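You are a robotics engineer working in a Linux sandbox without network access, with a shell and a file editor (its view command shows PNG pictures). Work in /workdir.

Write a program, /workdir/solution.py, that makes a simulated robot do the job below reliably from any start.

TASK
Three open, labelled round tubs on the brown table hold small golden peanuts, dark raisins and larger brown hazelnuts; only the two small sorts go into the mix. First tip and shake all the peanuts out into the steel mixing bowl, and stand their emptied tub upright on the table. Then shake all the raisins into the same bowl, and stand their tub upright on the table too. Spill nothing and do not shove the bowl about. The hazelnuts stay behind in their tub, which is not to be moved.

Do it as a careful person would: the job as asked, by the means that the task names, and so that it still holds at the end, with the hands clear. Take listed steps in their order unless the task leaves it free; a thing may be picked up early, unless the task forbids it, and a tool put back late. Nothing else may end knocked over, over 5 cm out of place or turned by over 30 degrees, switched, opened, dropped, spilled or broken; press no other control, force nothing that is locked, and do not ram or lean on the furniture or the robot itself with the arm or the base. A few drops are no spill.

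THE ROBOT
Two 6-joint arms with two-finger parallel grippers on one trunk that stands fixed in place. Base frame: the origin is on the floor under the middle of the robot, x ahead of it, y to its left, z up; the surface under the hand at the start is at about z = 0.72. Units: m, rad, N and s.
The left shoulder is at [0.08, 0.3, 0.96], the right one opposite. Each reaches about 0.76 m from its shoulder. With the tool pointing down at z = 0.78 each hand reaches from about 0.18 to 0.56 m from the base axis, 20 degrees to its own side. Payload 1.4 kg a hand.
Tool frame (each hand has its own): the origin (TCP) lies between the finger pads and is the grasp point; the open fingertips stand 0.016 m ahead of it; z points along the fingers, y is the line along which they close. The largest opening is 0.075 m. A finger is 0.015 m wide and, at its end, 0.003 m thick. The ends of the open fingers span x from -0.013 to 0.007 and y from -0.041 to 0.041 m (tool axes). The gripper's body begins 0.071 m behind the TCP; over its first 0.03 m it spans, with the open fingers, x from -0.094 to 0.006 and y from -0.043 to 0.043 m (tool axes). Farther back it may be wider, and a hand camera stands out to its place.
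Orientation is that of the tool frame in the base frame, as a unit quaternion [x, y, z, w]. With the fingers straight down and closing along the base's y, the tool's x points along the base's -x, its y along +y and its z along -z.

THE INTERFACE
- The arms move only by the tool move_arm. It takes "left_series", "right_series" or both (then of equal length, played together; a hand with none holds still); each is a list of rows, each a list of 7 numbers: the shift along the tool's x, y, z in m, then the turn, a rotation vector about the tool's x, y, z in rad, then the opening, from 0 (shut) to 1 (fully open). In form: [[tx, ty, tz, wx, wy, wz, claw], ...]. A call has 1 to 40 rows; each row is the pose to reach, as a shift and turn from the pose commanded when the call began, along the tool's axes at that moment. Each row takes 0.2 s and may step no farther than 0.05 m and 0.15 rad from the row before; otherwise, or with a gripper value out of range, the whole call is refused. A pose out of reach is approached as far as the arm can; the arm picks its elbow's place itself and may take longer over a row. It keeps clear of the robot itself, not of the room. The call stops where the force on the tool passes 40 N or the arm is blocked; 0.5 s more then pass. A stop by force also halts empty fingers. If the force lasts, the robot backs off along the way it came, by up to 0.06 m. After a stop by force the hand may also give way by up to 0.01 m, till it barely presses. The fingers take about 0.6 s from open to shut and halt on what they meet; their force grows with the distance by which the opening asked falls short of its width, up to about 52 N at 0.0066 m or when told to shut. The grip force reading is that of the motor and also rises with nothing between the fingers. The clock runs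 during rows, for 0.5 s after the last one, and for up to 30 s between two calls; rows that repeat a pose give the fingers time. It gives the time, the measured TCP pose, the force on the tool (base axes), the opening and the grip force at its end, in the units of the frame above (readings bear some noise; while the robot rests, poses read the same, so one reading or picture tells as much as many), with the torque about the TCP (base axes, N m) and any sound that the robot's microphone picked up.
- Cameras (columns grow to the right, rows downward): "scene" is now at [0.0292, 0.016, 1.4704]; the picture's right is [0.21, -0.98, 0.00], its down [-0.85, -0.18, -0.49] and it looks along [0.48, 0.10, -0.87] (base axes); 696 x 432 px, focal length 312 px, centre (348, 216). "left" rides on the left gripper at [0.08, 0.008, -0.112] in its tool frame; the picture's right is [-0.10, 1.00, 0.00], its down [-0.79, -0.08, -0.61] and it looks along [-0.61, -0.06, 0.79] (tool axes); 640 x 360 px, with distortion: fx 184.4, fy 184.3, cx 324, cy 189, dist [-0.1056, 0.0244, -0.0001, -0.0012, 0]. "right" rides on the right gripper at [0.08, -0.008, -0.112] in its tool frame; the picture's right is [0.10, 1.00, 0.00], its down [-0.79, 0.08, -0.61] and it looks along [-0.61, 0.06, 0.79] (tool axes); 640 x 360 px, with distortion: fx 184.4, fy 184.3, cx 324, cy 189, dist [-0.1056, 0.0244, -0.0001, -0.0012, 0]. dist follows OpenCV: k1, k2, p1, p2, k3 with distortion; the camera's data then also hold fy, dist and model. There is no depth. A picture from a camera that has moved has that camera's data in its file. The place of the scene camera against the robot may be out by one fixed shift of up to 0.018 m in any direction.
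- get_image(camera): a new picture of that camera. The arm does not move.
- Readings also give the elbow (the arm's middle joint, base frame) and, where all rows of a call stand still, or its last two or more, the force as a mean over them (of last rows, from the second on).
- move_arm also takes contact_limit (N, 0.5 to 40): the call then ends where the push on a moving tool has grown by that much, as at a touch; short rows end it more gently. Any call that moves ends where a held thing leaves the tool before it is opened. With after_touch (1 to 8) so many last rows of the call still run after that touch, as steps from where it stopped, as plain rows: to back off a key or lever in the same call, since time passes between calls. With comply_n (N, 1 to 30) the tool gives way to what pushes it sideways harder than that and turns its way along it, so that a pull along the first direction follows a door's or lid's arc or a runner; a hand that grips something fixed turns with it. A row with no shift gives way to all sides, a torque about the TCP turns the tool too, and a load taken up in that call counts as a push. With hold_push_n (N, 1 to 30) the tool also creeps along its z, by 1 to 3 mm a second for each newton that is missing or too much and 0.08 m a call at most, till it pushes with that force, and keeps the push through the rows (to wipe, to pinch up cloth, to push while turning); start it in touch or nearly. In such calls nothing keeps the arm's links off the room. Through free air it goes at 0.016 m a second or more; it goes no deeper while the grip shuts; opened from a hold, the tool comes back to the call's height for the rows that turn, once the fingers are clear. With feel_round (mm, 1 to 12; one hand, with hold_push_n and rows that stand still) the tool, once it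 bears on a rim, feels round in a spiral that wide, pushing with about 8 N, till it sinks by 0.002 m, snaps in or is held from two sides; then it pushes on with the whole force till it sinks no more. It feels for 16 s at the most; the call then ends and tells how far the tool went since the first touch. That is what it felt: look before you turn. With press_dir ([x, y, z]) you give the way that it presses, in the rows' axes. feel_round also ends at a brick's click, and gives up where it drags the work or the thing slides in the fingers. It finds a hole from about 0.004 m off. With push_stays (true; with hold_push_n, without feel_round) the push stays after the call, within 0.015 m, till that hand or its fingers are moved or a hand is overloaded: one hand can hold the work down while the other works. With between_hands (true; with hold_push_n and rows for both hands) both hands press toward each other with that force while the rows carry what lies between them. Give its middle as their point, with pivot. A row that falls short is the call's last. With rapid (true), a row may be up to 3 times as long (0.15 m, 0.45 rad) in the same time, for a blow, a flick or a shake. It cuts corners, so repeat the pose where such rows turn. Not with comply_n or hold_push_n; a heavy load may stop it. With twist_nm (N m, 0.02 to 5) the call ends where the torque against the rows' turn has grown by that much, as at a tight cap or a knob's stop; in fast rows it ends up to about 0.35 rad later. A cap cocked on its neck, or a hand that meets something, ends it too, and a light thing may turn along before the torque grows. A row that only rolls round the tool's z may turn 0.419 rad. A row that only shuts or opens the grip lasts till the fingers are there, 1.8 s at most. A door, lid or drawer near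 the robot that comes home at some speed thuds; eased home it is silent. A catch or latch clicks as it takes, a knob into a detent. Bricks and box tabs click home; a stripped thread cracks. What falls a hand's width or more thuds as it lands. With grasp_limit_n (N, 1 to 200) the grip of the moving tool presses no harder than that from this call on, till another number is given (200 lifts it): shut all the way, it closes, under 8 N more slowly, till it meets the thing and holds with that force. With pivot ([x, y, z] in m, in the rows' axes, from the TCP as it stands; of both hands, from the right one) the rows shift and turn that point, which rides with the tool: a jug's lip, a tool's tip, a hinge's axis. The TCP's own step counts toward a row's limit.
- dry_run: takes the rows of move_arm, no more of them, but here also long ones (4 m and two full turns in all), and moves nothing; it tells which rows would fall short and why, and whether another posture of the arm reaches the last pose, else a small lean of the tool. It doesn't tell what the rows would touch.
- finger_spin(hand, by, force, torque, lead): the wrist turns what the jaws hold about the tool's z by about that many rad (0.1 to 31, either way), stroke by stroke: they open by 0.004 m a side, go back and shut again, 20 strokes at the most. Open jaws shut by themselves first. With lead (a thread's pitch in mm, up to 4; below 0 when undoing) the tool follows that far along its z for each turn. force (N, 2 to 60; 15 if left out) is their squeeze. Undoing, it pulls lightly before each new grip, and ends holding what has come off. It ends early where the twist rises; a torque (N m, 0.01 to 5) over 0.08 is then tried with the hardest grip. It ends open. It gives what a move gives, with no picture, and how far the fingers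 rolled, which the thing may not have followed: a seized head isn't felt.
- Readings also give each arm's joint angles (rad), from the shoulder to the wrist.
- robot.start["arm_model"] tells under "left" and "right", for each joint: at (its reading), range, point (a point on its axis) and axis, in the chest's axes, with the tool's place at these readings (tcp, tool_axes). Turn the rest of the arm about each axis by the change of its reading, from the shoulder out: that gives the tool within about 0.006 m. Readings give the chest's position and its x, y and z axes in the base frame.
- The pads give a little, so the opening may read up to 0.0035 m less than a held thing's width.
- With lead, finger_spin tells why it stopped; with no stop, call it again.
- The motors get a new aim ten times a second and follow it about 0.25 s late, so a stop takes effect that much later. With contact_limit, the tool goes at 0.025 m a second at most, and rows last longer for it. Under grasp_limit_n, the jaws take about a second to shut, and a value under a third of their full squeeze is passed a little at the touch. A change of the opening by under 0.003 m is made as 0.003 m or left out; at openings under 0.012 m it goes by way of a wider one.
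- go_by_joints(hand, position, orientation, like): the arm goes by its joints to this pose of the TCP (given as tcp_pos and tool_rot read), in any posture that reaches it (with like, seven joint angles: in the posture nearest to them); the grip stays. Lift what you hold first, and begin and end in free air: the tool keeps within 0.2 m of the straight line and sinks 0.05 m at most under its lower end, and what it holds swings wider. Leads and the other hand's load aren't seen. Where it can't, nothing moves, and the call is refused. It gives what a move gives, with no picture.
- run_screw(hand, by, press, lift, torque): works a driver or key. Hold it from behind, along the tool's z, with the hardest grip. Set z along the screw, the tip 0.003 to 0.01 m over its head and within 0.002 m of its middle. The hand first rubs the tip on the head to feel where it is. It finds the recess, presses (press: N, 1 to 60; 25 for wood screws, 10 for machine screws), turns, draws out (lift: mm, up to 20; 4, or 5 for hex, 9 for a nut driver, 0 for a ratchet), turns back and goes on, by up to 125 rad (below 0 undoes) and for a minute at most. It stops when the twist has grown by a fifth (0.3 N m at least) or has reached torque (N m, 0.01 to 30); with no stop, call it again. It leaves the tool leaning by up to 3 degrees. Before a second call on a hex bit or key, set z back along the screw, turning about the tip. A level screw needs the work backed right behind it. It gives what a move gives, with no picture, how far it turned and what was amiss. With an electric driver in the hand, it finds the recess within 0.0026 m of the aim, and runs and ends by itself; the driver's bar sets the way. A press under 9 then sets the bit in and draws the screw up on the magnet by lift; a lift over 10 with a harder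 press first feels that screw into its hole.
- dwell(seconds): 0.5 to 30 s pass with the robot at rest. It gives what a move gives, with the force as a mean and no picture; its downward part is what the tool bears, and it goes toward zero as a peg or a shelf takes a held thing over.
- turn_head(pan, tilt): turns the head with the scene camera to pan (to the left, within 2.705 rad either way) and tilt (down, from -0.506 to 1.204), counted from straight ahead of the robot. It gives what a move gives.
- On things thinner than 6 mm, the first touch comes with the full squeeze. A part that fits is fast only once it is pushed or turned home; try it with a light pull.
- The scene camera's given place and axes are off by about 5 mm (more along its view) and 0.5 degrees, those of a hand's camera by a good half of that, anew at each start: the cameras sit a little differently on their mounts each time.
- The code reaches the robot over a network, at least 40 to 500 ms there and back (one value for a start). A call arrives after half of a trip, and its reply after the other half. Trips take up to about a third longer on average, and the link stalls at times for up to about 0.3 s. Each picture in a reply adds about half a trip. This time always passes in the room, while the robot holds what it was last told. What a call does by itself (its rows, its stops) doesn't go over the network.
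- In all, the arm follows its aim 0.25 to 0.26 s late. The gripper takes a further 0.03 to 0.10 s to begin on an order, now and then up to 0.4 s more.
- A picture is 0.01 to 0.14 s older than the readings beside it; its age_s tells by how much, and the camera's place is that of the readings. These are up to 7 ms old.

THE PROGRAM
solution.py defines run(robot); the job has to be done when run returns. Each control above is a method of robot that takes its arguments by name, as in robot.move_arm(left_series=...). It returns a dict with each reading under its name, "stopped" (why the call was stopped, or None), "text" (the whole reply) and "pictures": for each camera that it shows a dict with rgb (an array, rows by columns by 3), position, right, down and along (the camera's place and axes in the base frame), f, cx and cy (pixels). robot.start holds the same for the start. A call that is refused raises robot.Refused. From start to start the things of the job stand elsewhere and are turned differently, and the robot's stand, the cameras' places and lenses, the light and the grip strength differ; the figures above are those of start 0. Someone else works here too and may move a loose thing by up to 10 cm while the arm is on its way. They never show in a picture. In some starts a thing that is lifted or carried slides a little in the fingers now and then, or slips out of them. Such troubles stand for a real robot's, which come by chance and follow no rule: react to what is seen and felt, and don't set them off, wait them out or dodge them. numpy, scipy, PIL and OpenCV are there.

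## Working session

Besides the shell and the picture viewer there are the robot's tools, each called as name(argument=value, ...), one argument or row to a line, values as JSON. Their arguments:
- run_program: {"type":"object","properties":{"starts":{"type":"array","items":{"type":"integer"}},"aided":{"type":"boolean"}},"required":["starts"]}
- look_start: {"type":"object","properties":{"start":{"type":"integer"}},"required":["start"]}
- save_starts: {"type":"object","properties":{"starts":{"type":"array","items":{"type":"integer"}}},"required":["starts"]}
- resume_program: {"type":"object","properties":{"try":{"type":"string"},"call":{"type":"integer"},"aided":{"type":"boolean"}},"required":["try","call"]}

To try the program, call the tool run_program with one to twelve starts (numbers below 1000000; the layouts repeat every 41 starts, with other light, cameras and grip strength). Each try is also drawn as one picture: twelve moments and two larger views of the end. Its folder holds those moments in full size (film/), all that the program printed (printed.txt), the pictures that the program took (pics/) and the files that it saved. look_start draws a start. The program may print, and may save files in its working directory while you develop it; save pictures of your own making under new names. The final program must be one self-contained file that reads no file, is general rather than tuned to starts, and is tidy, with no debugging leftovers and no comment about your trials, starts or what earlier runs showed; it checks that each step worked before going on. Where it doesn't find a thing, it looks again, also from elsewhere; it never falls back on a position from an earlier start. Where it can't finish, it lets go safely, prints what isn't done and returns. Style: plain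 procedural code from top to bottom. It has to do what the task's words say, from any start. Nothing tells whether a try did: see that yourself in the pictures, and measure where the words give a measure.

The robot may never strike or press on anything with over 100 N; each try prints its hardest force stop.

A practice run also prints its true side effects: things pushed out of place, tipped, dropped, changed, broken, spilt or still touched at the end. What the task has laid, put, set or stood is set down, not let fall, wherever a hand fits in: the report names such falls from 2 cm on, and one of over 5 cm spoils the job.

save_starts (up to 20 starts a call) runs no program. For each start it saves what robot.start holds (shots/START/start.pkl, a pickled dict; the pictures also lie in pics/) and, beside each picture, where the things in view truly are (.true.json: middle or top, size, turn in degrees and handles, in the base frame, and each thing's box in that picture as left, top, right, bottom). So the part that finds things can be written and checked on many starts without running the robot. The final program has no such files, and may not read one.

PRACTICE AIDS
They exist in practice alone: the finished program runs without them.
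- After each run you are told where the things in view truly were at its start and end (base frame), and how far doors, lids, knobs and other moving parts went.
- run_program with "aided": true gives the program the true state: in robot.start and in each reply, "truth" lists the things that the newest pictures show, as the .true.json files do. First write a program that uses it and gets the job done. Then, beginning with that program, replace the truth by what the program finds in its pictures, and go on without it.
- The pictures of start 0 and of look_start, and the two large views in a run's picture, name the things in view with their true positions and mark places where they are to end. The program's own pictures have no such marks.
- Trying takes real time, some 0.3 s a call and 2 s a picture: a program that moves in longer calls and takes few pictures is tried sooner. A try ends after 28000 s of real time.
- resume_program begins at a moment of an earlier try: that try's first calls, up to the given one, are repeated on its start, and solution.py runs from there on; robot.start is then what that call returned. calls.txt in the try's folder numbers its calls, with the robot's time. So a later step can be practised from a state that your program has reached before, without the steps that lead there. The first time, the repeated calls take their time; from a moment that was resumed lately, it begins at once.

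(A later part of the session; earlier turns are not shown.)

```bash
cd /workdir; cat dev/p_see.py
```

```text
# ---------------------------------------------------------------- seeing

EDGE_BINS = 12
UNSEEN = 0.2


def project(picture, points):
    """Pixel places of points given in the base frame; far outside the picture where they can't be seen."""
    d = points - picture["position"]
    depth = d @ picture["along"]
    x, y = (d @ picture[way] / np.maximum(depth, 1e-3) for way in ("right", "down"))
    r2 = x * x + y * y
    if "dist" in picture:
        k1, k2, p1, p2, k3 = picture["dist"]
        s = 1 + r2 * (k1 + r2 * (k2 + r2 * k3))
        x, y = x * s + 2 * p1 * x * y + p2 * (r2 + 2 * x * x), y * s + p1 * (r2 + 2 * y * y) + 2 * p2 * x * y
    uv = np.stack([picture["cx"] + picture["f"] * x, picture["cy"] + picture.get("fy", picture["f"]) * y], -1)
    return np.where(((depth > 0.01) & (r2 < 6))[..., None], uv, -5000.0)


def look_up(image, uv, outside=0.0, layer=None):
    """Values of an image at pixel places."""
    u, v = np.rint(uv[..., 0]).astype(int), np.rint(uv[..., 1]).astype(int)
    inside = (u >= 0) & (v >= 0) & (u < image.shape[1]) & (v < image.shape[0])
    index = np.where(inside, v, 0), np.where(inside, u, 0)
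    values = image[index] if layer is None else image[index + (layer,)]
    return np.where(inside if values.ndim == inside.ndim else inside[..., None], values, outside)


def region(picture, points, grow=0):
    """Mask of the convex outline of points."""
    mask = np.zeros(picture["rgb"].shape[:2], np.uint8)
    uv = project(picture, points)
    uv = uv[np.abs(uv).max(-1) < 4000]
    if len(uv) > 2:
        cv2.fillConvexPoly(mask, cv2.convexHull(np.rint(uv).astype(np.int32)), 1)
    return cv2.dilate(mask, np.ones((2 * grow + 1,) * 2, np.uint8)) > 0


def hand_mask(picture, pose, gap):
    """The part of a hand camera's picture that its own gripper fills."""
    parts = [[[x, y, z] for x in (-0.094, 0.008) for y in (-0.047, 0.047) for z in (-0.064, -0.09)],
             [[x, y, z] for x in (-0.07, -0.015) for y in (-0.03, 0.03) for z in (-0.08, -0.15)]]
    for s in (1, -1):
        inner = s * gap / 2
        parts.append([[0.005, inner, 0.016], [-0.008, inner + s * 0.003, 0.016], [0.006, inner, -0.06],
                      [-0.08, inner, -0.055], [0.006, inner + s * 0.025, -0.06], [-0.06, inner + s * 0.04, -0.055]])
    return np.any([region(picture, pose[0] + np.array(part) @ pose[1].T, 3) for part in parts], 0)


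def edge_maps(picture, median, hidden=None):
    """For each direction across an edge, how clearly each pixel lies on such an edge (0 to 1)."""
    rgb = cv2.medianBlur(picture["rgb"], median).astype(np.float32)
    r, g, b = np.moveaxis(np.log(cv2.GaussianBlur(rgb, (0, 0), 0.8) + 14), -1, 0)
    layers = np.stack([(r + g + 2 * b) / 4, 1.5 * (r - b)], -1)
    gx, gy = (cv2.Sobel(layers, cv2.CV_32F, i, 1 - i, scale=1 / 8) for i in (1, 0))
    maps = []
    for a in np.arange(EDGE_BINS) * np.pi / EDGE_BINS:
        across = np.linalg.norm(gx * np.cos(a) + gy * np.sin(a), axis=-1)
        along = np.linalg.norm(gy * np.cos(a) - gx * np.sin(a), axis=-1)
        edge = np.maximum(across - 1.5 * along, 0)
        maps.append(edge / (edge + 0.012 + 0.7 * cv2.GaussianBlur(across, (0, 0), 5)))
    maps = np.stack(maps, -1).astype(np.float32)
    if hidden is not None:
        maps[hidden] = UNSEEN
    return maps


def outline(shape, centre, axis, eye):
    """Points on the edges of a tub or bowl, a second point along the edge for each, and their weights."""
    top, foot, height = (BOWL_R, BOWL_FOOT_R, BOWL_H) if shape == "bowl" else (TUB_R, TUB_FOOT_R, TUB_H)
    centre, axis = np.broadcast_arrays(centre, axis)
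    to_eye = eye - centre
    rise = (to_eye * axis).sum(-1, keepdims=True)
    level = to_eye - rise * axis
    u = unit(level)
    v = np.cross(axis, u)

    def on_wall(angle, down):
        radius = top + (foot - top) * down
        return (centre[..., None, :] - (height * down)[..., None] * axis[..., None, :]
                + radius[..., None] * (np.cos(angle)[..., None] * u[..., None, :]
                                       + np.sin(angle)[..., None] * v[..., None, :]))

    zero = np.zeros(centre.shape[:-1] + (1,))
    if shape == "bowl":
        angle = zero + np.linspace(-np.pi, np.pi, 72, endpoint=False)
        return on_wall(angle, 0 * angle), on_wall(angle + 0.05, 0 * angle)
    graze = np.arccos(np.clip((top + rise * (top - foot) / height) / np.linalg.norm(level, axis=-1, keepdims=True),
                              -1, 0.95))
    side = np.linspace(0.06, 0.94, 12)
    angle = np.concatenate([zero + np.linspace(-np.pi, np.pi, 36, endpoint=False),
                            graze * np.linspace(-0.95, 0.95, 16), graze + 0 * side, 0 * side - graze], -1)
    down = zero + np.concatenate([np.zeros(36), np.ones(16), side, side])
    curved = np.arange(76) < 52
    return on_wall(angle, down), on_wall(angle + 0.05 * curved, down + 0.05 * ~curved)


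def edge_score(picture, maps, shape, centre, axis):
    points, further = outline(shape, centre, axis, picture["position"])
    uv = project(picture, points)
    step = project(picture, further) - uv
    across = np.rint(np.arctan2(step[..., 0], -step[..., 1]) * EDGE_BINS / np.pi).astype(int) % EDGE_BINS
    return look_up(maps, uv, UNSEEN, across).mean(-1)


def widen(maps, pixels):
    if pixels == 0:
        return maps
    wide = cv2.dilate(maps, np.ones((pixels + 1 | 1,) * 2, np.uint8))
    return cv2.GaussianBlur(wide, (0, 0), pixels / 2)


def fit(picture, maps, shape, centre, axis, shift, lean):
    """The middle of the rim, the axis and the score of the best match near a guess.

    shift (m, one number or three) and lean (rad) say how far off the guess may be.
    """
    rng = np.random.default_rng(0)
    sideways = unit(np.cross(axis, picture["position"] - centre))
    leaning = lean * np.array([sideways, np.cross(axis, sideways)])

    def scores(x, maps):
        axes = unit(axis + x[:, 3:] @ leaning)
        centres = centre + x[:, :3] * shift + (axes - axis) * (TUB_H / 2 if shape == "tub" else 0)
        return centres, axes, edge_score(picture, maps, shape, centres, axes) - 0.004 * (x * x).sum(1)

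    x = rng.normal(size=(5000, 5))
    for pixels, keep in ((8, 160), (6, 80), (4, 40), (3, 24), (2, 12), (1, 8), (0, 6), (0, 3), (0, 1)):
        centres, axes, score = scores(x, widen(maps, pixels))
        best = np.argsort(-score)[:keep]
        depth = np.linalg.norm(centre - picture["position"])
        size = (pixels + 0.7) * 0.6 * depth / picture["f"]
        spread = np.minimum(np.concatenate([size / (shift * np.ones(3)), [1.5 * size / TUB_H / max(lean, 1e-6)] * 2]), 0.5)
        children = np.repeat(x[best], 1400 // keep, 0)
        noise = rng.normal(size=children.shape) * spread * rng.uniform(0.2, 1, (len(children), 1))
        noise[:, :3] += (rng.normal(size=(len(children), 1)) * unit(centre - picture["position"])
                         * np.minimum(2 * size / shift, 0.5))
        x = np.concatenate([x[best], children + noise])
    return centres[best[0]], axes[best[0]], score[best[0]]


def search(picture, maps, shape, count):
    """The best matches of a standing tub or bowl anywhere in reach: (score, x and y), best first."""
    z = BOWL_Z if shape == "bowl" else TUB_Z
    grid = np.stack(np.meshgrid(np.arange(0.1, 0.95, 0.008), np.arange(-0.75, 0.75, 0.008), indexing="ij"), -1)
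    scores = edge_score(picture, widen(maps, 2), shape, at_height(grid, z), UP).astype(np.float32)
    tops = np.argwhere(scores == cv2.dilate(scores, np.ones((9, 9), np.uint8)))
    steps = np.stack(np.meshgrid(*[np.linspace(-0.012, 0.012, 13)] * 2, np.linspace(-0.02, 0.02, 5)), -1).reshape(-1, 3)
    sharp, matches = widen(maps, 1), []
    for top in tops[np.argsort(-scores[tuple(tops.T)])[:count]]:
        centre = at_height(grid[tuple(top)], z)
        ray = picture["position"] - centre
        fine = edge_score(picture, sharp, shape, centre + steps * [1, 1, 0] + steps[:, 2:] * ray / ray[2], UP)
        matches.append((fine.max(), centre[:2] + steps[fine.argmax(), :2]))
    return sorted(matches, key=lambda match: -match[0])


def contents(picture, rgb, xy):
    """What a tub standing at xy holds: peanuts, hazelnuts or "dull" (raisins or nothing). None if it is no tub."""
    centre = at_height(xy, TUB_Z)
    body = region(picture, centre + TUB_POINTS * [0.9, 0.9, 1])
    mouth = region(picture, centre + ring(0.045, 0, 12))
    around = region(picture, centre + TUB_POINTS, 4) & ~region(picture, centre + TUB_POINTS, 1)
    heap = region(picture, centre + np.concatenate([ring(0.04, -0.083, 12), ring(0.042, -0.06, 12)]))
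    if min(heap.sum(), mouth.sum(), around.sum(), (body & ~heap).sum()) < 20:
        return None
    blue, warmth = rgb[..., 2] + 1, rgb[..., 0] - rgb[..., 2]
    wall = np.median(blue[body])
    if (wall < 1.6 * np.percentile(blue[around], 30) or np.median((warmth / blue)[body & ~heap]) > 0.22
            or np.percentile(blue[mouth], 20) > 1.7 * np.percentile(blue[body], 15)):
        return None
    r, g, b = rgb[heap & (warmth >= np.percentile(warmth[heap], 70))].mean(0)
    if r - b < 0.3 * wall:
        return "dull"
    return "peanuts" if g - b > 0.488 * (r - b) else "hazelnuts"


def find_things(picture):
    """What one picture shows on the table: a list of (kind, score, x and y)."""
    maps = edge_maps(picture, 3)
    score, bowl = search(picture, maps, "bowl", 5)[0]
    found = [("bowl", score, bowl)] if score > 0.63 else []
    grey = picture["rgb"][region(picture, at_height(bowl, BOWL_Z) + ring(0.07, 0, 16))] + 1.0
    rgb = picture["rgb"] / (np.median(grey / grey.mean(1, keepdims=True), 0) if found else 1.0)
    for score, xy in search(picture, maps, "tub", 20):
        if all(np.linalg.norm(xy - other) > (0.13 if kind == "bowl" else 0.09) for kind, _, other in found):
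            kind = contents(picture, rgb, xy)
            if kind and score > (0.6 if kind == "dull" else 0.54):
                found.append((kind, score, xy))
    return found


def bare_spots(picture, world, name):
    """Places where the table is seen to be free for the tub called name: x, y and a cost for each."""
    step = 0.005
    grid = np.stack(np.meshgrid(np.arange(0.05, 1.0, step), np.arange(-0.85, 0.85, step), indexing="ij"), -1)
    uv = project(picture, at_height(grid, TABLE_Z))
    colour = np.log(look_up(cv2.medianBlur(picture["rgb"], 5), uv, 255.0) + 8)
    covered = {other: look_up(region(picture, at_height(xy, 0) + (
        np.concatenate([ring(BOWL_R, BOWL_Z, 16), ring(BOWL_FOOT_R, TABLE_Z, 16)]) if other == "bowl"
        else TUB_POINTS + UP * TUB_Z), 3), uv) > 0 for other, xy in world.items()}
    known = np.any(list(covered.values()), 0)
    near = np.any([np.linalg.norm(grid - xy, axis=-1) < 0.13 for xy in world.values()], 0)
    off = colour - np.median(colour[near & ~known], 0)
    bare = (np.abs(off.mean(-1)) < 0.35) & (np.abs(off[..., 0] - off[..., 2]) < 0.3)
    bare |= covered[name] & (np.linalg.norm(grid - world[name], axis=-1) < 0.085)

    def share(mask, radius):
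        disc = cv2.getStructuringElement(cv2.MORPH_ELLIPSE, (2 * round(radius / step) + 1,) * 2).astype(np.float32)
        return cv2.filter2D(mask.astype(np.float32), -1, disc / disc.sum(), borderType=cv2.BORDER_CONSTANT)

    _, parts = cv2.connectedComponents((share(bare | known, 0.075) > 0.92).astype(np.uint8))
    joined = np.isin(parts, parts[known]) & (parts > 0)
    doubt, far_doubt = 1 - share(bare, 0.075), 1 - share(bare | known, 0.13)
    free = (joined & (doubt < 0.08) & (far_doubt < 0.3)) | (np.linalg.norm(grid - world[name], axis=-1) < 0.012)
    spots = np.concatenate([grid, np.minimum(25 * doubt + 2 * far_doubt, 2.5)[..., None]], -1)
    return spots[::3, ::3][free[::3, ::3]]
```

```bash
cd /workdir; cat dev/p_do.py dev/p_dbg.py dev/build.py dev/rv.py
```

```text
# ---------------------------------------------------------------- moving

FULL_GAP, PINCH_GAP = 0.075, 0.064


class NotDone(Exception):
    """The job can't be carried on."""


def pose_of(bot, hand):
    reading = bot["reading"]
    return np.array(reading[hand + "_tcp_pos"]), Rotation.from_quat(reading[hand + "_tool_rot"]).as_matrix()


def play(bot, hand, poses, gaps=None, **options):
    """Send one row a pose; False if the arm was stopped. Rows count from the tool as read, which takes up its sag."""
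    gaps = [bot["gap"][hand]] * len(poses) if gaps is None else gaps
    origin = pose_of(bot, hand)
    for i in range(0, len(poses), 40):
        rows = [[*origin[1].T @ (p - origin[0]), *rotvec(origin[1].T @ R), gap / FULL_GAP]
                for (p, R), gap in zip(poses[i:i + 40], gaps[i:i + 40])]
        bot["reading"] = bot["robot"].move_arm(**{hand + "_series": np.array(rows).tolist()}, **options)
        last = i + len(rows) - 1
        bot["gap"][hand], origin = gaps[last], poses[last]
        note(bot, "move", hand=hand, goal=origin)  #DBG
        if bot["reading"]["stopped"]:
            return False
    return True


def glide(bot, hand, poses, step=0.02, swing=0.08):
    """Go straight from pose to pose, by at most step (m) and swing (rad) a row."""
    rows = []
    for a, b in zip([pose_of(bot, hand), *poses], poses):
        count = max(np.linalg.norm(b[0] - a[0]) / step, np.linalg.norm(rotvec(a[1].T @ b[1])) / swing)
        rows += list(zip(*between(a, b, int(count) + 2)))[1:]
    return play(bot, hand, rows)


def settle(bot, hand, pose, within=0.003):
    """Ask again for a pose that the soft joints have missed."""
    for _ in range(3):
        if np.linalg.norm(pose_of(bot, hand)[0] - pose[0]) > within:
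            glide(bot, hand, [pose], 0.01)


def swing_to(bot, hand, pose):
    """Go by the joints to a pose high over the table."""
    try:
        bot["reading"] = bot["robot"].go_by_joints(hand=hand, position=pose[0].tolist(),
                                                   orientation=Rotation.from_matrix(pose[1]).as_quat().tolist())
        note(bot, "joints", hand=hand, goal=pose)  #DBG
        return not bot["reading"]["stopped"]
    except bot["robot"].Refused:
        print("REFUSED joints")  #DBG
        return glide(bot, hand, [pose], 0.03, 0.12)


def park(bot, hand):
    """Lift the hand clear of the table and take it out of the scene camera's view."""
    p, R = pose_of(bot, hand)
    if np.linalg.norm(p - park_pose(hand)[0]) > 0.05:
        if p[2] < 0.96:
            inward = unit((shoulder(hand) - p) * [1, 1, 0]) * (np.linalg.norm(shoulder(hand) - p) > 0.55)
            glide(bot, hand, [(at_height(p + 0.04 * inward, 0.98), R)], 0.03)
        swing_to(bot, hand, park_pose(hand))


def set_gap(bot, hand, gap):
    """Open or close the fingers slowly."""
    now = max(bot["gap"][hand], 0.01)
    gaps = np.linspace(now, gap, max(int(abs(gap - now) / 0.004), 1) + 1)[1:]
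    return play(bot, hand, [pose_of(bot, hand)] * len(gaps), gaps)


def holds_wall(bot, hand):
    return 0.0015 < bot["reading"][hand + "_finger_gap"] < 0.02


# ---------------------------------------------------------------- looking


def snap(bot, camera, tag=""):
    reply = bot["robot"].get_image(camera=camera)
    note(bot, tag, reply=reply, camera=camera)  #DBG
    return reply["pictures"][camera]


def survey(bot):
    """Park the hands and find the bowl and the tubs. Returns their places and the picture."""
    for hand in SIDE:
        park(bot, hand)
    bot["reading"] = bot["robot"].turn_head(pan=0.0, tilt=0.95)
    picture = snap(bot, "scene", "survey")
    found = find_things(picture)
    world = {}
    if "emptied" in bot:
        dull = [f for f in found if f[0] == "dull"]
        if dull:
            mine = min(dull, key=lambda f: np.linalg.norm(f[2] - bot["emptied"]))
            world["peanuts"] = mine[2]
            found = [f for f in found if f is not mine]
    for kind, _, xy in found:
        world.setdefault("raisins" if kind == "dull" else kind, xy)
    return world, picture


def see_tub(bot, hand, centre, axis, shift, lean, tag):
    picture = snap(bot, hand, tag)
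    maps = edge_maps(picture, 5, hand_mask(picture, pose_of(bot, hand), bot["reading"][hand + "_finger_gap"]))
    seen = fit(picture, maps, "tub", centre, axis, shift, lean)
    bot["log"][-1].update(guess=(centre, axis, shift, lean), seen=seen)  #DBG
    return seen


def see_hold(bot, hand, hold, tag):
    """The pose of the held tub in the tool frame."""
    p, R = pose_of(bot, hand)
    centre, axis, score = see_tub(bot, hand, p + R @ hold[0], R @ hold[1][:, 2], 0.007, 6 * DEG, tag)
    z = R.T @ axis
    x = unit(np.cross([0, 1, 0], z))
    return R.T @ (centre - p), np.stack([x, np.cross(z, x), z], -1)


# ---------------------------------------------------------------- the steps of the job


def take(bot, world, name):
    """Pinch a tub's wall and lift it off the table. Returns the hand and its hold, or None."""
    table = pour_table(world, name)
    pick = plan_pick(table, world, name)
    if not pick:
        raise NotDone(f"no hand reaches the tub of {name}")
    hand = pick["hand"]
    print(name, hand, pick["side"], *(f"{k} {pick[k] / DEG:.0f}" for k in ("slant", "tip", "heading")), f"{pick['cost']:.1f}")  #DBG
    look, _ = approach(pick_pose(pick, world[name]))
    swing_to(bot, hand, (look[0] + UP * 0.08 + 0.03 * unit(shoulder(hand) - look[0]), look[1]))
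    bot["gap"][hand] = PINCH_GAP
    glide(bot, hand, [look])
    snap(bot, "scene", "look")  #DBG
    centre, axis, score = see_tub(bot, hand, at_height(world[name], TUB_Z), UP, 0.014, 3 * DEG, "look")
    if score < 0.3:
        return None
    for stage in ("hover", "in"):
        p, R = pick_pose(pick, centre[:2])
        pose = p + UP * np.clip(centre[2] - TUB_Z, -0.012, 0.012), R
        goal = approach(pose)[1] if stage == "hover" else pose
        glide(bot, hand, [goal], 0.015)
        settle(bot, hand, goal)
        centre, axis, score = see_tub(bot, hand, centre, UP, 0.006, 3 * DEG, stage)
    world[name] = centre[:2]
    set_gap(bot, hand, 0.014)
    play(bot, hand, [pose_of(bot, hand)], [0.0], grasp_limit_n=5)
    play(bot, hand, [pose_of(bot, hand)] * 2, [0.0] * 2, grasp_limit_n=200)
    snap(bot, hand, "shut")  #DBG
    p, R = pose_of(bot, hand)
    lifted = p + UP * 0.025 + 0.01 * unit(shoulder(hand) - p), R
    glide(bot, hand, [lifted], 0.008)
    settle(bot, hand, lifted, 0.01)
    if not holds_wall(bot, hand):
        set_gap(bot, hand, PINCH_GAP)
        return None
    return hand, see_hold(bot, hand, flip(pinch(pick["side"], pick["slant"])), "lift")


def pour(bot, hand, hold, world, name):
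    """Tip and shake the held tub out over the bowl. Returns the hold, or None if it allows no pour."""
    things = obstacles(world, name)
    options = []
    for cost, frames in plan_pours(hand, hold, world, name):
        p, R, _ = pour_poses(frames, hold, world["bowl"])
        carry_cost, poses = plan_carry(hand, pose_of(bot, hand), (p[0], R[0]), hold, things)
        options.append((cost + 0.5 * carry_cost, frames, poses))
    cost, frames, poses = min(options, key=lambda option: option[0], default=(np.inf, None, None))
    if not np.isfinite(cost):
        return None
    glide(bot, hand, poses[:2], 0.015)
    settle(bot, hand, poses[1], 0.006)
    glide(bot, hand, poses[2:])
    hold = see_hold(bot, hand, hold, "over")
    snap(bot, "scene", "over")  #DBG
    path = list(zip(*pour_poses(frames, hold, world["bowl"])[:2]))
    half = np.argmax(frames[:, 2, 2] < np.cos(58 * DEG))
    glide(bot, hand, path[:half:2])
    hold = see_hold(bot, hand, hold, "half")
    snap(bot, "scene", "half")  #DBG
    path = list(zip(*pour_poses(frames, hold, world["bowl"])[:2]))
    glide(bot, hand, path[half:])
    snap(bot, hand, "tipped")  #DBG
    p, R = path[-1]
    settle(bot, hand, path[-1], 0.006)
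    p, R = pose_of(bot, hand)
    play(bot, hand, [(p + frames[-1, :, 2] * reach, R) for reach in [-0.032, 0.012] * 7 + [-0.015]])
    hold = see_hold(bot, hand, hold, "shaken")
    snap(bot, "scene", "shaken")  #DBG
    path = list(zip(*pour_poses(frames, hold, world["bowl"])[:2]))
    glide(bot, hand, [(p + UP * 0.015, R) for p, R in path[::-3]], 0.03, 0.12)
    return see_hold(bot, hand, hold, "back")


def put_down(bot, hand, hold, world, name, spots, next_name):
    """Stand the held tub on the table and draw the hand away."""
    p, R = pose_of(bot, hand)
    low = tub_points(p, R, hold)[:, 2].min()
    high = (p, R) if low > BOWL_Z else (p + UP * (CARRY_Z - TUB_H - low) + 0.04 * unit(shoulder(hand) - p), R)
    place = plan_place(hand, high, hold, world, name, spots, next_name)
    if not place:
        raise NotDone(f"no free place for the tub of {name}")
    print("  place", place["xy"].round(2), f"{place['cost']:.1f}")  #DBG
    glide(bot, hand, [high, place["poses"][0]])
    glide(bot, hand, place["poses"][1:])
    hold = see_hold(bot, hand, hold, "down")
    p, R = on_tub(place["xy"], place["heading"], flip(hold))
    glide(bot, hand, [(p + UP * 0.012, R)], 0.008)
    for _ in range(7):
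        before = pose_of(bot, hand)[0][2]
        glide(bot, hand, [(at_height(p, before - 0.008), R)], 0.004)
        now = pose_of(bot, hand)[0][2]
        snap(bot, hand, "lower")  #DBG
        if now < p[2] - 0.02 or (now < p[2] + 0.018 and before - now < 0.003):
            break
    snap(bot, hand, "set")  #DBG
    set_gap(bot, hand, PINCH_GAP)
    snap(bot, hand, "open")  #DBG
    look, hover = approach((p, R))
    glide(bot, hand, [hover, look], 0.015)
    see_tub(bot, hand, at_height(place["xy"], TUB_Z), UP, 0.01, 3 * DEG, "left")
    return place["xy"]


def run(robot):
    bot = {"robot": robot, "reading": robot.start, "gap": {hand: FULL_GAP for hand in SIDE}}
    bot["log"] = []  #DBG
    try:
        for name, next_name in (("peanuts", "raisins"), ("raisins", None)):
            for attempt in range(4):
                world, picture = survey(bot)
                if name not in world or "bowl" not in world:
                    raise NotDone(f"the tub of {name} or the bowl was not found")
                spots = bare_spots(picture, world, name)
                taken = take(bot, world, name)
                if not taken:
                    print("  not taken")  #DBG
                    continue
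                hand, hold = taken
                poured = pour(bot, hand, hold, world, name)
                xy = put_down(bot, hand, poured or hold, world, name, spots, next_name if poured else name)
                if poured:
                    bot["emptied"] = xy
                    break
        survey(bot)
    except NotDone as why:
        print("Not done:", why)
    finally:  #DBG
        dump(bot)  #DBG


def note(bot, tag, reply=None, **more):
    r = bot["reading"]
    entry = {"tag": tag, "reading": {k: v for k, v in r.items() if k not in ("pictures", "arm_model")}, **more}
    if reply:
        entry.update(picture=reply["pictures"][more["camera"]], truth=reply.get("truth"))
    elif r.get("stopped"):
        print("  STOPPED", r["t"], str(r["stopped"])[:120])
    bot["log"].append(entry)


def dump(bot):
    import pickle
    pickle.dump(bot["log"], open("log.pkl", "wb"))
import sys,re
s=''.join(open(f'/workdir/dev/p_{n}.py').read() for n in ('head','plan','see','do'))
if 'final' in sys.argv:
    s=''.join(l for l in s.splitlines(True) if not l.rstrip().endswith('#DBG'))
else:
    s+=open('/workdir/dev/p_dbg.py').read()
open('/workdir/solution.py','w').write(s)
exec(open('/workdir/dev/p_head.py').read()+open('/workdir/dev/p_plan.py').read()+open('/workdir/dev/p_see.py').read())
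import sys,time,pickle,glob
sys.path.insert(0,'/workdir/dev')
from mont import mont,lab
np.set_printoptions(precision=3,suppress=True,linewidth=200)
def L(run): return pickle.load(open(f'/workdir/runs/{run}/log.pkl','rb'))
def pose(e,h): return np.array(e['reading'][h+'_tcp_pos']),Rotation.from_quat(e['reading'][h+'_tool_rot']).as_matrix()
def draw(im,pic,shape,c,a,col):
    for u in project(pic,outline(shape,c,a,pic['position'])[0]):
        if abs(u).max()<2000: cv2.circle(im,(int(round(u[0])),int(round(u[1]))),1,col,-1)
def nearest(e,c):
    T=[t for t in e.get('truth') or [] if t['name'].startswith('tub of')]
    return min(T,key=lambda t:np.linalg.norm(t['centre']-c)) if T else None
def view(e,label=''):
    im=lab(e['picture']['rgb'],label+e['tag'])
    if 'seen' in e:
        draw(im,e['picture'],'tub',*e['guess'][:2],(0,0,255));draw(im,e['picture'],'tub',*e['seen'][:2],(0,255,0))
        cv2.putText(im,f"{e['seen'][2]:.2f}",(200,20),0,.6,(0,255,255),2)
    return im
def text(run):
    for e in L(run):
        r=e['reading']
        if 'goal' in e:
            h=e['hand'];p,R=pose(e,h)
            print(f"{r['t']:6.1f} {e['tag']} {h[0]} dp{((p-e['goal'][0])*1000).round().astype(int)} dR{(rotvec(R@e['goal'][1].T)/DEG).round().astype(int)} F{np.round(r[h+'_ft_force']).astype(int)} gap {r[h+'_finger_gap']} {r[h+'_gripper_force']} {r['stopped'] or ''}")
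        elif e['camera']!='scene':
            h=e['camera'];p,R=pose(e,h);o=f"       == {e['tag']}"
            if 'seen' in e:
                c,a,s=e['seen'];o+=f" s{s:.2f} inhand {(R.T@(c-p)*1000).round().astype(int)} ax {(R.T@a).round(2)} dguess {((c-e['guess'][0])*1000).round().astype(int)}"
            else: c,a=p,UP
            t=nearest(e,c-a*.044)
            if t:o+=f" true {t['name'][7:10]} tilt {t['tilt']} z{t['foot_top_z']}"+(f" err {((c-a*.044-t['centre'])*1000).round().astype(int)} seen tilt {np.arccos(a[2])/DEG:.0f}" if 'seen' in e else '')
            print(o)
if __name__=='__main__':
    if len(sys.argv)==2:text(sys.argv[1])
    else:
        tags=sys.argv[2].split(',');cam=sys.argv[3] if len(sys.argv)>3 else 'hand'
        ims=[view(e,r.split('start')[1]+' ') for r in sys.argv[1].split(',') for e in L(r) if 'picture' in e and e['tag'] in tags and (e['camera']=='scene')==(cam=='scene')]
        mont(ims,'/workdir/dev/m0.png',int(sys.argv[4]) if len(sys.argv)>4 else 4,float(sys.argv[5]) if len(sys.argv)>5 else .65)
```

```bash
cd /workdir; cat dev/t_sc4.py dev/t_plan.py dev/mont.py; ls shots | head -50; ls runs/009_start4 runs/009_start4/film; python3 dev/rv.py 009_start5
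```

```text
exec(open('/workdir/dev/t_sc.py').read().split("def peaks")[0])
from mont import mont,lab
ims=[]
for s,pic,w in scenes():
    if len(sys.argv)>1 and str(s) not in sys.argv[1].split(','):continue
    f=find_things(pic)
    o=[];world={}
    for k,sc,xy in f:
        t=[n for n in w if np.linalg.norm(w[n]-xy)<.04]
        k='raisins' if k=='dull' else k;world[k]=xy
        if not t or t[0]!=k:o.append(f'WRONG {k} {sc:.2f} {xy} {t}')
    if len(f)!=4 or o:print(s,[k for k,_,_ in f],o)
    if len(sys.argv)>1:
        sp=bare_spots(pic,world,'peanuts');im=lab(pic['rgb'],s)
        for u,c in zip(project(pic,at_height(sp[:,:2],TABLE_Z)),sp[:,2]):cv2.circle(im,tuple(u.round().astype(int)),1,(0,int(255-min(c,2)*127),int(min(c,2)*127)),-1)
        ims.append(im[60:400])
if ims:mont(ims,'/workdir/dev/m0.png',2)
exec(open('dev/p_head.py').read()+open('dev/p_plan.py').read())
import sys,time,json
sys.path.insert(0,'dev')
from kin import truth
def spots_true(s):
    th=[t for c in ('scene','left','right') for t in json.load(open(f'/workdir/shots/{s}/pics/000_{c}.true.json'))['things']]
    T=[t for t in th if t['name']=='brown table'][0]
    g=np.stack(np.meshgrid(np.arange(.2,.85,.02),np.arange(-.7,.7,.02)),-1).reshape(-1,2)
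    def loc(t,key): return (g-t[key][:2])@turn(2,t['yaw']*DEG)[:2,:2]
    ok=(np.abs(loc(T,'top'))<np.array(T['size'])/2-.08).all(1)
    for t in th:
        if 'centre' in t and 'size' in t and not t['name'].startswith(('tub of','steel')):
            t.setdefault('yaw',0)
            ok&=np.linalg.norm(np.maximum(np.abs(loc(t,'centre'))-np.array(t['size'][:2])/2,0),axis=1)>.075
    return np.c_[g[ok],np.zeros(ok.sum())]
def minclear(hand,pose,things):
    q,room,c,r=arm_balls(hand,*pose);return clearance(hand,c,r,things),room
seed=int(sys.argv[1]);rng=np.random.default_rng(seed)
for s in (map(int,sys.argv[2].split(',')) if len(sys.argv)>2 else range(31)):
    w=truth(s);o=f'{s:2d}';t=time.time();spots=spots_true(s)
    if seed:
        while 1:
            k=rng.choice(['peanuts','raisins','bowl']);a=rng.uniform(0,7);n=w[k]+rng.uniform(.04,.1)*np.array([np.cos(a),np.sin(a)])
            if all(np.linalg.norm(n-t_[:2])>t_[2]+(.1 if k=='bowl' else .053)+.01 for t_ in obstacles(w,k)) and min(np.linalg.norm(n-shoulder(h)[:2])-.02 for h in SIDE)<.75 and n[0]>.21: break
        w[k]=n;o+=f' {k[:4]} {n.round(2)}'
    for name in ('peanuts','raisins'):
      for rep in range(2):
        tab=pour_table(w,name)
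        b=plan_pick(tab,w,name)
        o+=f" | {name[:3]} "
        if not b: o+='FAIL';break
        hand=b['hand'];hold=flip(pinch(b['side'],b['slant']));low=pick_pose(b,w[name])
        cl,room=minclear(hand,low,obstacles(w,name))
        o+=f"{b['cost']:.1f} {hand[0]}{b['side']:+d} sl{b['slant']/DEG:.0f} tip{b['tip']/DEG:.0f} cl{cl*1000:.0f} rm{room:.2f}"
        pours=plan_pours(hand,hold,w,name) if b['slant']>40*DEG else []
        if pours:
            p,R,_=pour_poses(pours[0][1],hold,w['bowl']);high=p[0],R[0];o+=f" tilt{np.arccos(pours[0][1][-1][2,2])/DEG:.0f}"
        else: high=low[0]+UP*.135+unit((shoulder(hand)-low[0])*[1,1,0])*.05,low[1];o+=' RELOC'
        pl=plan_place(hand,high,hold,w,name,spots,name if not pours else 'raisins' if name=='peanuts' else None)
        if not pl:o+=' NOPLACE';break
        o+=f" pl{pl['cost']:.1f} {(pl['xy']-w[name]).round(2)}";w[name]=pl['xy']
        if pours:break
    print(o,f'{time.time()-t:.0f}s',flush=True)
import sys,pickle,cv2,numpy as np
def mont(ims,out,cols=2,scale=1):
    H=max(i.shape[0] for i in ims);W=max(i.shape[1] for i in ims)
    ims=[np.pad(i,((0,H-i.shape[0]),(0,W-i.shape[1]),(0,0))) for i in ims]
    while len(ims)%cols:ims.append(np.zeros_like(ims[0]))
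    m=np.vstack([np.hstack(ims[i:i+cols]) for i in range(0,len(ims),cols)])
    if scale!=1:m=cv2.resize(m,None,fx=scale,fy=scale,interpolation=cv2.INTER_AREA if scale<1 else cv2.INTER_CUBIC)
    cv2.imwrite(out,m)
def lab(rgb,t,g=0.75):
    im=(255*(rgb[:,:,::-1]/255.)**g).astype(np.uint8).copy();cv2.putText(im,str(t),(5,20),0,.6,(0,255,255),2);return im
if __name__=='__main__':
    log=pickle.load(open(sys.argv[1]+'/log.pkl','rb'))
    tags=sys.argv[2].split(',')
    ims=[lab(list(r['pictures'].values())[0]['rgb'],t) for t,r in log if t in tags and r.get('pictures')]
    mont(ims,'/workdir/dev/m0.png',int(sys.argv[3]) if len(sys.argv)>3 else 2)
0
1
10
11
12
13
14
15
16
17
18
19
2
20
21
22
23
24
25
26
27
28
29
3
30
4
5
6
7
8
9
runs/009_start4:
calls.txt
film
film.png
log.pkl
pics
printed.txt
solution.py

runs/009_start4/film:
00_0s.png
01_7s.png
02_13s.png
03_20s.png
04_30s.png
05_41s.png
06_46s.png
07_59s.png
08_72s.png
09_85s.png
10_90s.png
11_90s.png
   1.6 move l dp[ 0  0 -4] dR[0 1 0] F[-2  0 -3] gap 0.075 0.1 
   3.3 joints l dp[0 1 1] dR[0 0 0] F[ 3 -1  2] gap 0.075 0.1 
   5.1 move r dp[-1 -1 -5] dR[0 1 0] F[-5  1 -4] gap 0.075 0.1 
   6.8 joints r dp[ 0 -1  1] dR[0 0 0] F[2 0 4] gap 0.075 0.0 
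  13.9 joints l dp[-1 -2  3] dR[0 0 0] F[-12   4  -4] gap 0.075 0.1 
  15.8 move l dp[-2  0  2] dR[0 0 0] F[-12   4  -2] gap 0.064 0.0 
       == look s0.50 inhand [ -7  52 135] ax [-0.48  0.39 -0.79] dguess [-16   0   2] true pea tilt 0 z[0.72, 0.808] err [1 1 2] seen tilt 1
  20.1 move l dp[6 5 3] dR[ 0 -1  0] F[1 0 1] gap 0.064 0.0 
  21.2 move l dp[-2  0 -4] dR[0 0 0] F[-7  3  2] gap 0.064 0.0 
  22.4 move l dp[-2 -1 -3] dR[0 0 0] F[-3  1  0] gap 0.064 0.0 
  23.5 move l dp[ 0  0 -3] dR[0 0 0] F[-6  3  2] gap 0.064 0.0 
       == hover s0.36 inhand [51 49 54] ax [-0.74  0.53 -0.41] dguess [ 0 -4 -3] true pea tilt 0 z[0.72, 0.808] err [ 1  2 -1] seen tilt 6
  26.7 move l dp[ 0 -4  9] dR[0 0 0] F[-13   6   3] gap 0.064 0.0 
  27.8 move l dp[0 1 0] dR[0 0 0] F[-2  2  2] gap 0.064 0.0 
       == in s0.37 inhand [ 6 53  1] ax [-0.69  0.54 -0.48] dguess [ 1 -3  5] true pea tilt 0 z[0.72, 0.808] err [ 3 -4  3] seen tilt 2
  33.3 move l dp[ 3 -1  5] dR[ 0 -1 -1] F[2 0 0] gap 0.0132 1.9 stopped in row 12 (left hand): the held thing left the tool; the commanded pose is now the measured one
  34.9 move l dp[-2  1 -3] dR[0 1 0] F[-1  1  1] gap 0.0099 6.0 
  36.2 move l dp[-2  1 -4] dR[0 1 0] F[-1  0 -1] gap 0.0076 49.7 
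       == shut true pea tilt 28 z[0.713, 0.845]
  38.5 move l dp[ -6   3 -25] dR[1 2 0] F[14 -7 -7] gap 0.0076 49.9 
  40.1 move l dp[-5  3 -8] dR[1 2 0] F[ 4 -2 -4] gap 0.0076 50.1 
       == lift s0.38 inhand [ -7  45 -10] ax [-0.8   0.05 -0.6 ] dguess [ 0 -2 -6] true pea tilt 26 z[0.73, 0.862] err [ 3 -8  4] seen tilt 29
  44.3 move l dp[-6  2  0] dR[0 0 0] F[ 8 -3 -3] gap 0.0076 50.0 
  45.6 move l dp[-2  2 12] dR[ 0 -1  0] F[-15   6  -2] gap 0.0076 49.8 
  46.9 move l dp[0 0 1] dR[0 0 0] F[-15   6  -3] gap 0.0076 49.8 
  52.6 move l dp[ 7 -4 -5] dR[-2 -2 -1] F[ 2 -1 -4] gap 0.0069 46.4 
       == over s0.30 inhand [ -4  46 -19] ax [-0.72  0.06 -0.69] dguess [-9 -3  3] true pea tilt 6 z[0.835, 0.939] err [-2 -4  8] seen tilt 8
  58.8 move l dp[-3  2 -1] dR[2 0 0] F[ 0 -1 -3] gap 0.0056 38.6 
       == half s0.53 inhand [-8 50 -9] ax [-0.73  0.08 -0.67] dguess [  4   2 -10] true pea tilt 57 z[0.828, 0.997] err [ 2  1 -3] seen tilt 55
  68.2 move l dp[ 8 -4 15] dR[-2 -3  0] F[0 1 2] gap 0.0053 37.6 
       == tipped true pea tilt 122 z[0.852, 1.019]
  70.2 move l dp[-3 -1 -7] dR[0 1 0] F[ 3  1 -2] gap 0.0053 37.1 
  71.3 move l dp[-3 -1 -4] dR[0 1 0] F[ 1 -1 -3] gap 0.0053 37.6 
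  75.2 move l dp[2 4 2] dR[ 0 -1  0] F[ 3  3 -3] gap 0.0053 37.8 
       == shaken s0.39 inhand [ -8  51 -10] ax [-0.74  0.08 -0.67] dguess [ 0  1 -1] true pea tilt 121 z[0.843, 1.013] err [ 4 -6 -7] seen tilt 120
  82.4 move l dp[ 0 -1  7] dR[ 0 -1  0] F[0 1 1] gap 0.0053 38.1 
       == back s0.33 inhand [-7 49 -7] ax [-0.74  0.07 -0.66] dguess [ 2 -1 -2] true pea tilt 2 z[0.868, 0.961] err [2 0 3] seen tilt 0
  90.9 move l dp[-3 -2  0] dR[1 0 0] F[-9  5 -1] gap 0.0053 37.5 
  93.0 move l dp[3 0 4] dR[0 0 0] F[ 0 -1  2] gap 0.0053 37.9 
       == down s0.39 inhand [-7 49 -9] ax [-0.73  0.07 -0.68] dguess [-1  1  1] true pea tilt 2 z[0.739, 0.832] err [ 1 -2  3] seen tilt 1
  96.0 move l dp[-2  1 -5] dR[0 0 0] F[-1  0  0] gap 0.0053 37.2 
  97.5 move l dp[1 0 6] dR[0 0 0] F[-5  3  2] gap 0.0053 37.5 
       == lower true pea tilt 1 z[0.72, 0.811]
       == set true pea tilt 1 z[0.72, 0.811]
 103.4 move l dp[ 0 -1  1] dR[0 0 0] F[ 0 -1  0] gap 0.064 0.0 
       == open true pea tilt 0 z[0.72, 0.808]
 107.2 move l dp[  2   4 -15] dR[1 0 0] F[-7  5 -2] gap 0.064 0.0 
       == left s0.56 inhand [-43  43  92] ax [-0.42  0.04 -0.91] dguess [-5 -2  7] true pea tilt 0 z[0.72, 0.808] err [-3 -3  7] seen tilt 1
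 110.5 move l dp[0 0 2] dR[-1 -1  0] F[ 0 -1  2] gap 0.064 0.1 
 112.8 joints l dp[0 1 0] dR[0 1 1] F[ 2 -1  3] gap 0.064 0.1 
 120.5 joints l dp[-1  0  0] dR[0 0 1] F[-6  0 -2] gap 0.064 0.0 
 122.4 move l dp[-1 -1  4] dR[0 0 0] F[-4  1  1] gap 0.064 0.1 
       == look s0.58 inhand [-10  50 130] ax [-0.52  0.31 -0.79] dguess [-17  -3   2] true rai tilt 0 z[0.72, 0.808] err [0 1 2] seen tilt 2
 126.9 move l dp[4 2 6] dR[ 0 -1  0] F[1 1 2] gap 0.064 0.1 
 128.1 move l dp[ 1 -1  1] dR[0 0 0] F[1 0 3] gap 0.064 0.0 
       == hover s0.39 inhand [49 47 49] ax [-0.75  0.45 -0.49] dguess [-1 -3 -1] true rai tilt 0 z[0.72, 0.808] err [-1 -1  1] seen tilt 3
 131.4 move l dp[-4 -4 -5] dR[0 0 0] F[-3 -1  1] gap 0.064 0.0 
 132.6 move l dp[ 1 -1  0] dR[0 0 0] F[-8  0  2] gap 0.064 0.1 
       == in s0.36 inhand [ 8 53  0] ax [-0.74  0.44 -0.51] dguess [ 3 -1  0] true rai tilt 0 z[0.72, 0.808] err [ 3 -2  1] seen tilt 3
 138.0 move l dp[2 0 2] dR[ 0 -1  0] F[-1  1  1] gap 0.0133 1.3 
 139.6 move l dp[-3  1 -4] dR[0 1 0] F[-4  0  1] gap 0.0078 5.5 
 140.9 move l dp[0 0 0] dR[0 0 0] F[-2 -1  2] gap 0.0071 55.6 
       == shut true rai tilt 20 z[0.709, 0.843]
 143.3 move l dp[ -5   1 -26] dR[0 2 0] F[ 8 -1 -4] gap 0.0071 54.4 
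 144.9 move l dp[-4  2 -5] dR[0 2 0] F[ 6 -2 -2] gap 0.0071 54.9 
       == lift s0.37 inhand [-6 45 -9] ax [-0.81  0.09 -0.58] dguess [ 1 -2 -7] true rai tilt 19 z[0.73, 0.862] err [ 3 -5  2] seen tilt 22
 149.3 move l dp[-4  0 -4] dR[0 0 0] F[-1  0 -4] gap 0.0071 54.8 
 154.0 move l dp[ 3  0 12] dR[-1 -3  0] F[-4  6 -2] gap 0.0071 55.6 
       == over s0.33 inhand [ -3  47 -15] ax [-0.76  0.1  -0.64] dguess [-7 -2  2] true rai tilt 6 z[0.854, 0.957] err [-1 -2  7] seen tilt 6
 159.9 move l dp[ 0  1 -6] dR[2 0 0] F[ 8 -3  2] gap 0.0071 55.3 
       == half s0.46 inhand [ -4  49 -11] ax [-0.8   0.13 -0.59] dguess [ 2  1 -5] true rai tilt 58 z[0.84, 0.988] err [ 2  1 -2] seen tilt 56
 169.6 move l dp[ 6 -3 11] dR[-1 -2  0] F[0 1 2] gap 0.0064 55.6 
       == tipped true rai tilt 127 z[0.861, 1.004]
 171.6 move l dp[-3  0 -3] dR[0 1 0] F[-2 -2  0] gap 0.0064 55.4 
 175.5 move l dp[-1  4 -6] dR[-1  1  0] F[ 5  2 -4] gap 0.0064 55.0 
       == shaken s0.34 inhand [-6 52 -8] ax [-0.8  0.1 -0.6] dguess [ 0 -2 -4] true rai tilt 128 z[0.85, 0.998] err [  3  -9 -10] seen tilt 126
 182.7 move l dp[ 0 -1  6] dR[-1  0  0] F[ 0  1 -1] gap 0.0064 55.4 
       == back s0.34 inhand [ -4  50 -11] ax [-0.79  0.14 -0.6 ] dguess [-2 -4 -1] true rai tilt 3 z[0.866, 0.962] err [-1 -1  5] seen tilt 3
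 189.1 move l dp[-1 -3  3] dR[1 0 0] F[-10  -1  -1] gap 0.0064 55.0 
 191.2 move l dp[4 0 4] dR[0 0 0] F[-2 -1  1] gap 0.0064 54.5 
       == down s0.49 inhand [ -1  47 -15] ax [-0.74  0.1  -0.67] dguess [-5 -3  0] true rai tilt 0 z[0.743, 0.832] err [-1  0  1] seen tilt 6
 194.2 move l dp[-2  0  0] dR[0 0 0] F[-2 -2  2] gap 0.0064 55.0 
 195.8 move l dp[0 0 1] dR[0 0 0] F[-6 -1  3] gap 0.0064 54.8 
       == lower true rai tilt 6 z[0.718, 0.819]
 197.9 move l dp[6 1 7] dR[ 0 -1  0] F[0 0 2] gap 0.0064 54.8 
       == lower true rai tilt 5 z[0.718, 0.817]
       == set true rai tilt 5 z[0.718, 0.817]
 202.9 move l dp[-3  0 -8] dR[0 1 0] F[-4 -1  2] gap 0.0644 0.1 
       == open true rai tilt 0 z[0.72, 0.808]
 206.7 move l dp[ -3  -2 -12] dR[-1  1  0] F[-5 -1 -3] gap 0.0644 0.0 
       == left s0.50 inhand [-43  52 100] ax [-0.45 -0.01 -0.9 ] dguess [ 4 -2  2] true rai tilt 0 z[0.72, 0.808] err [-2 -1  2] seen tilt 4
 209.7 move l dp[0 1 0] dR[0 0 0] F[-4 -2 -4] gap 0.0644 0.1 
 211.5 joints l dp[0 0 0] dR[0 0 0] F[2 2 2] gap 0.0644 0.0 
```

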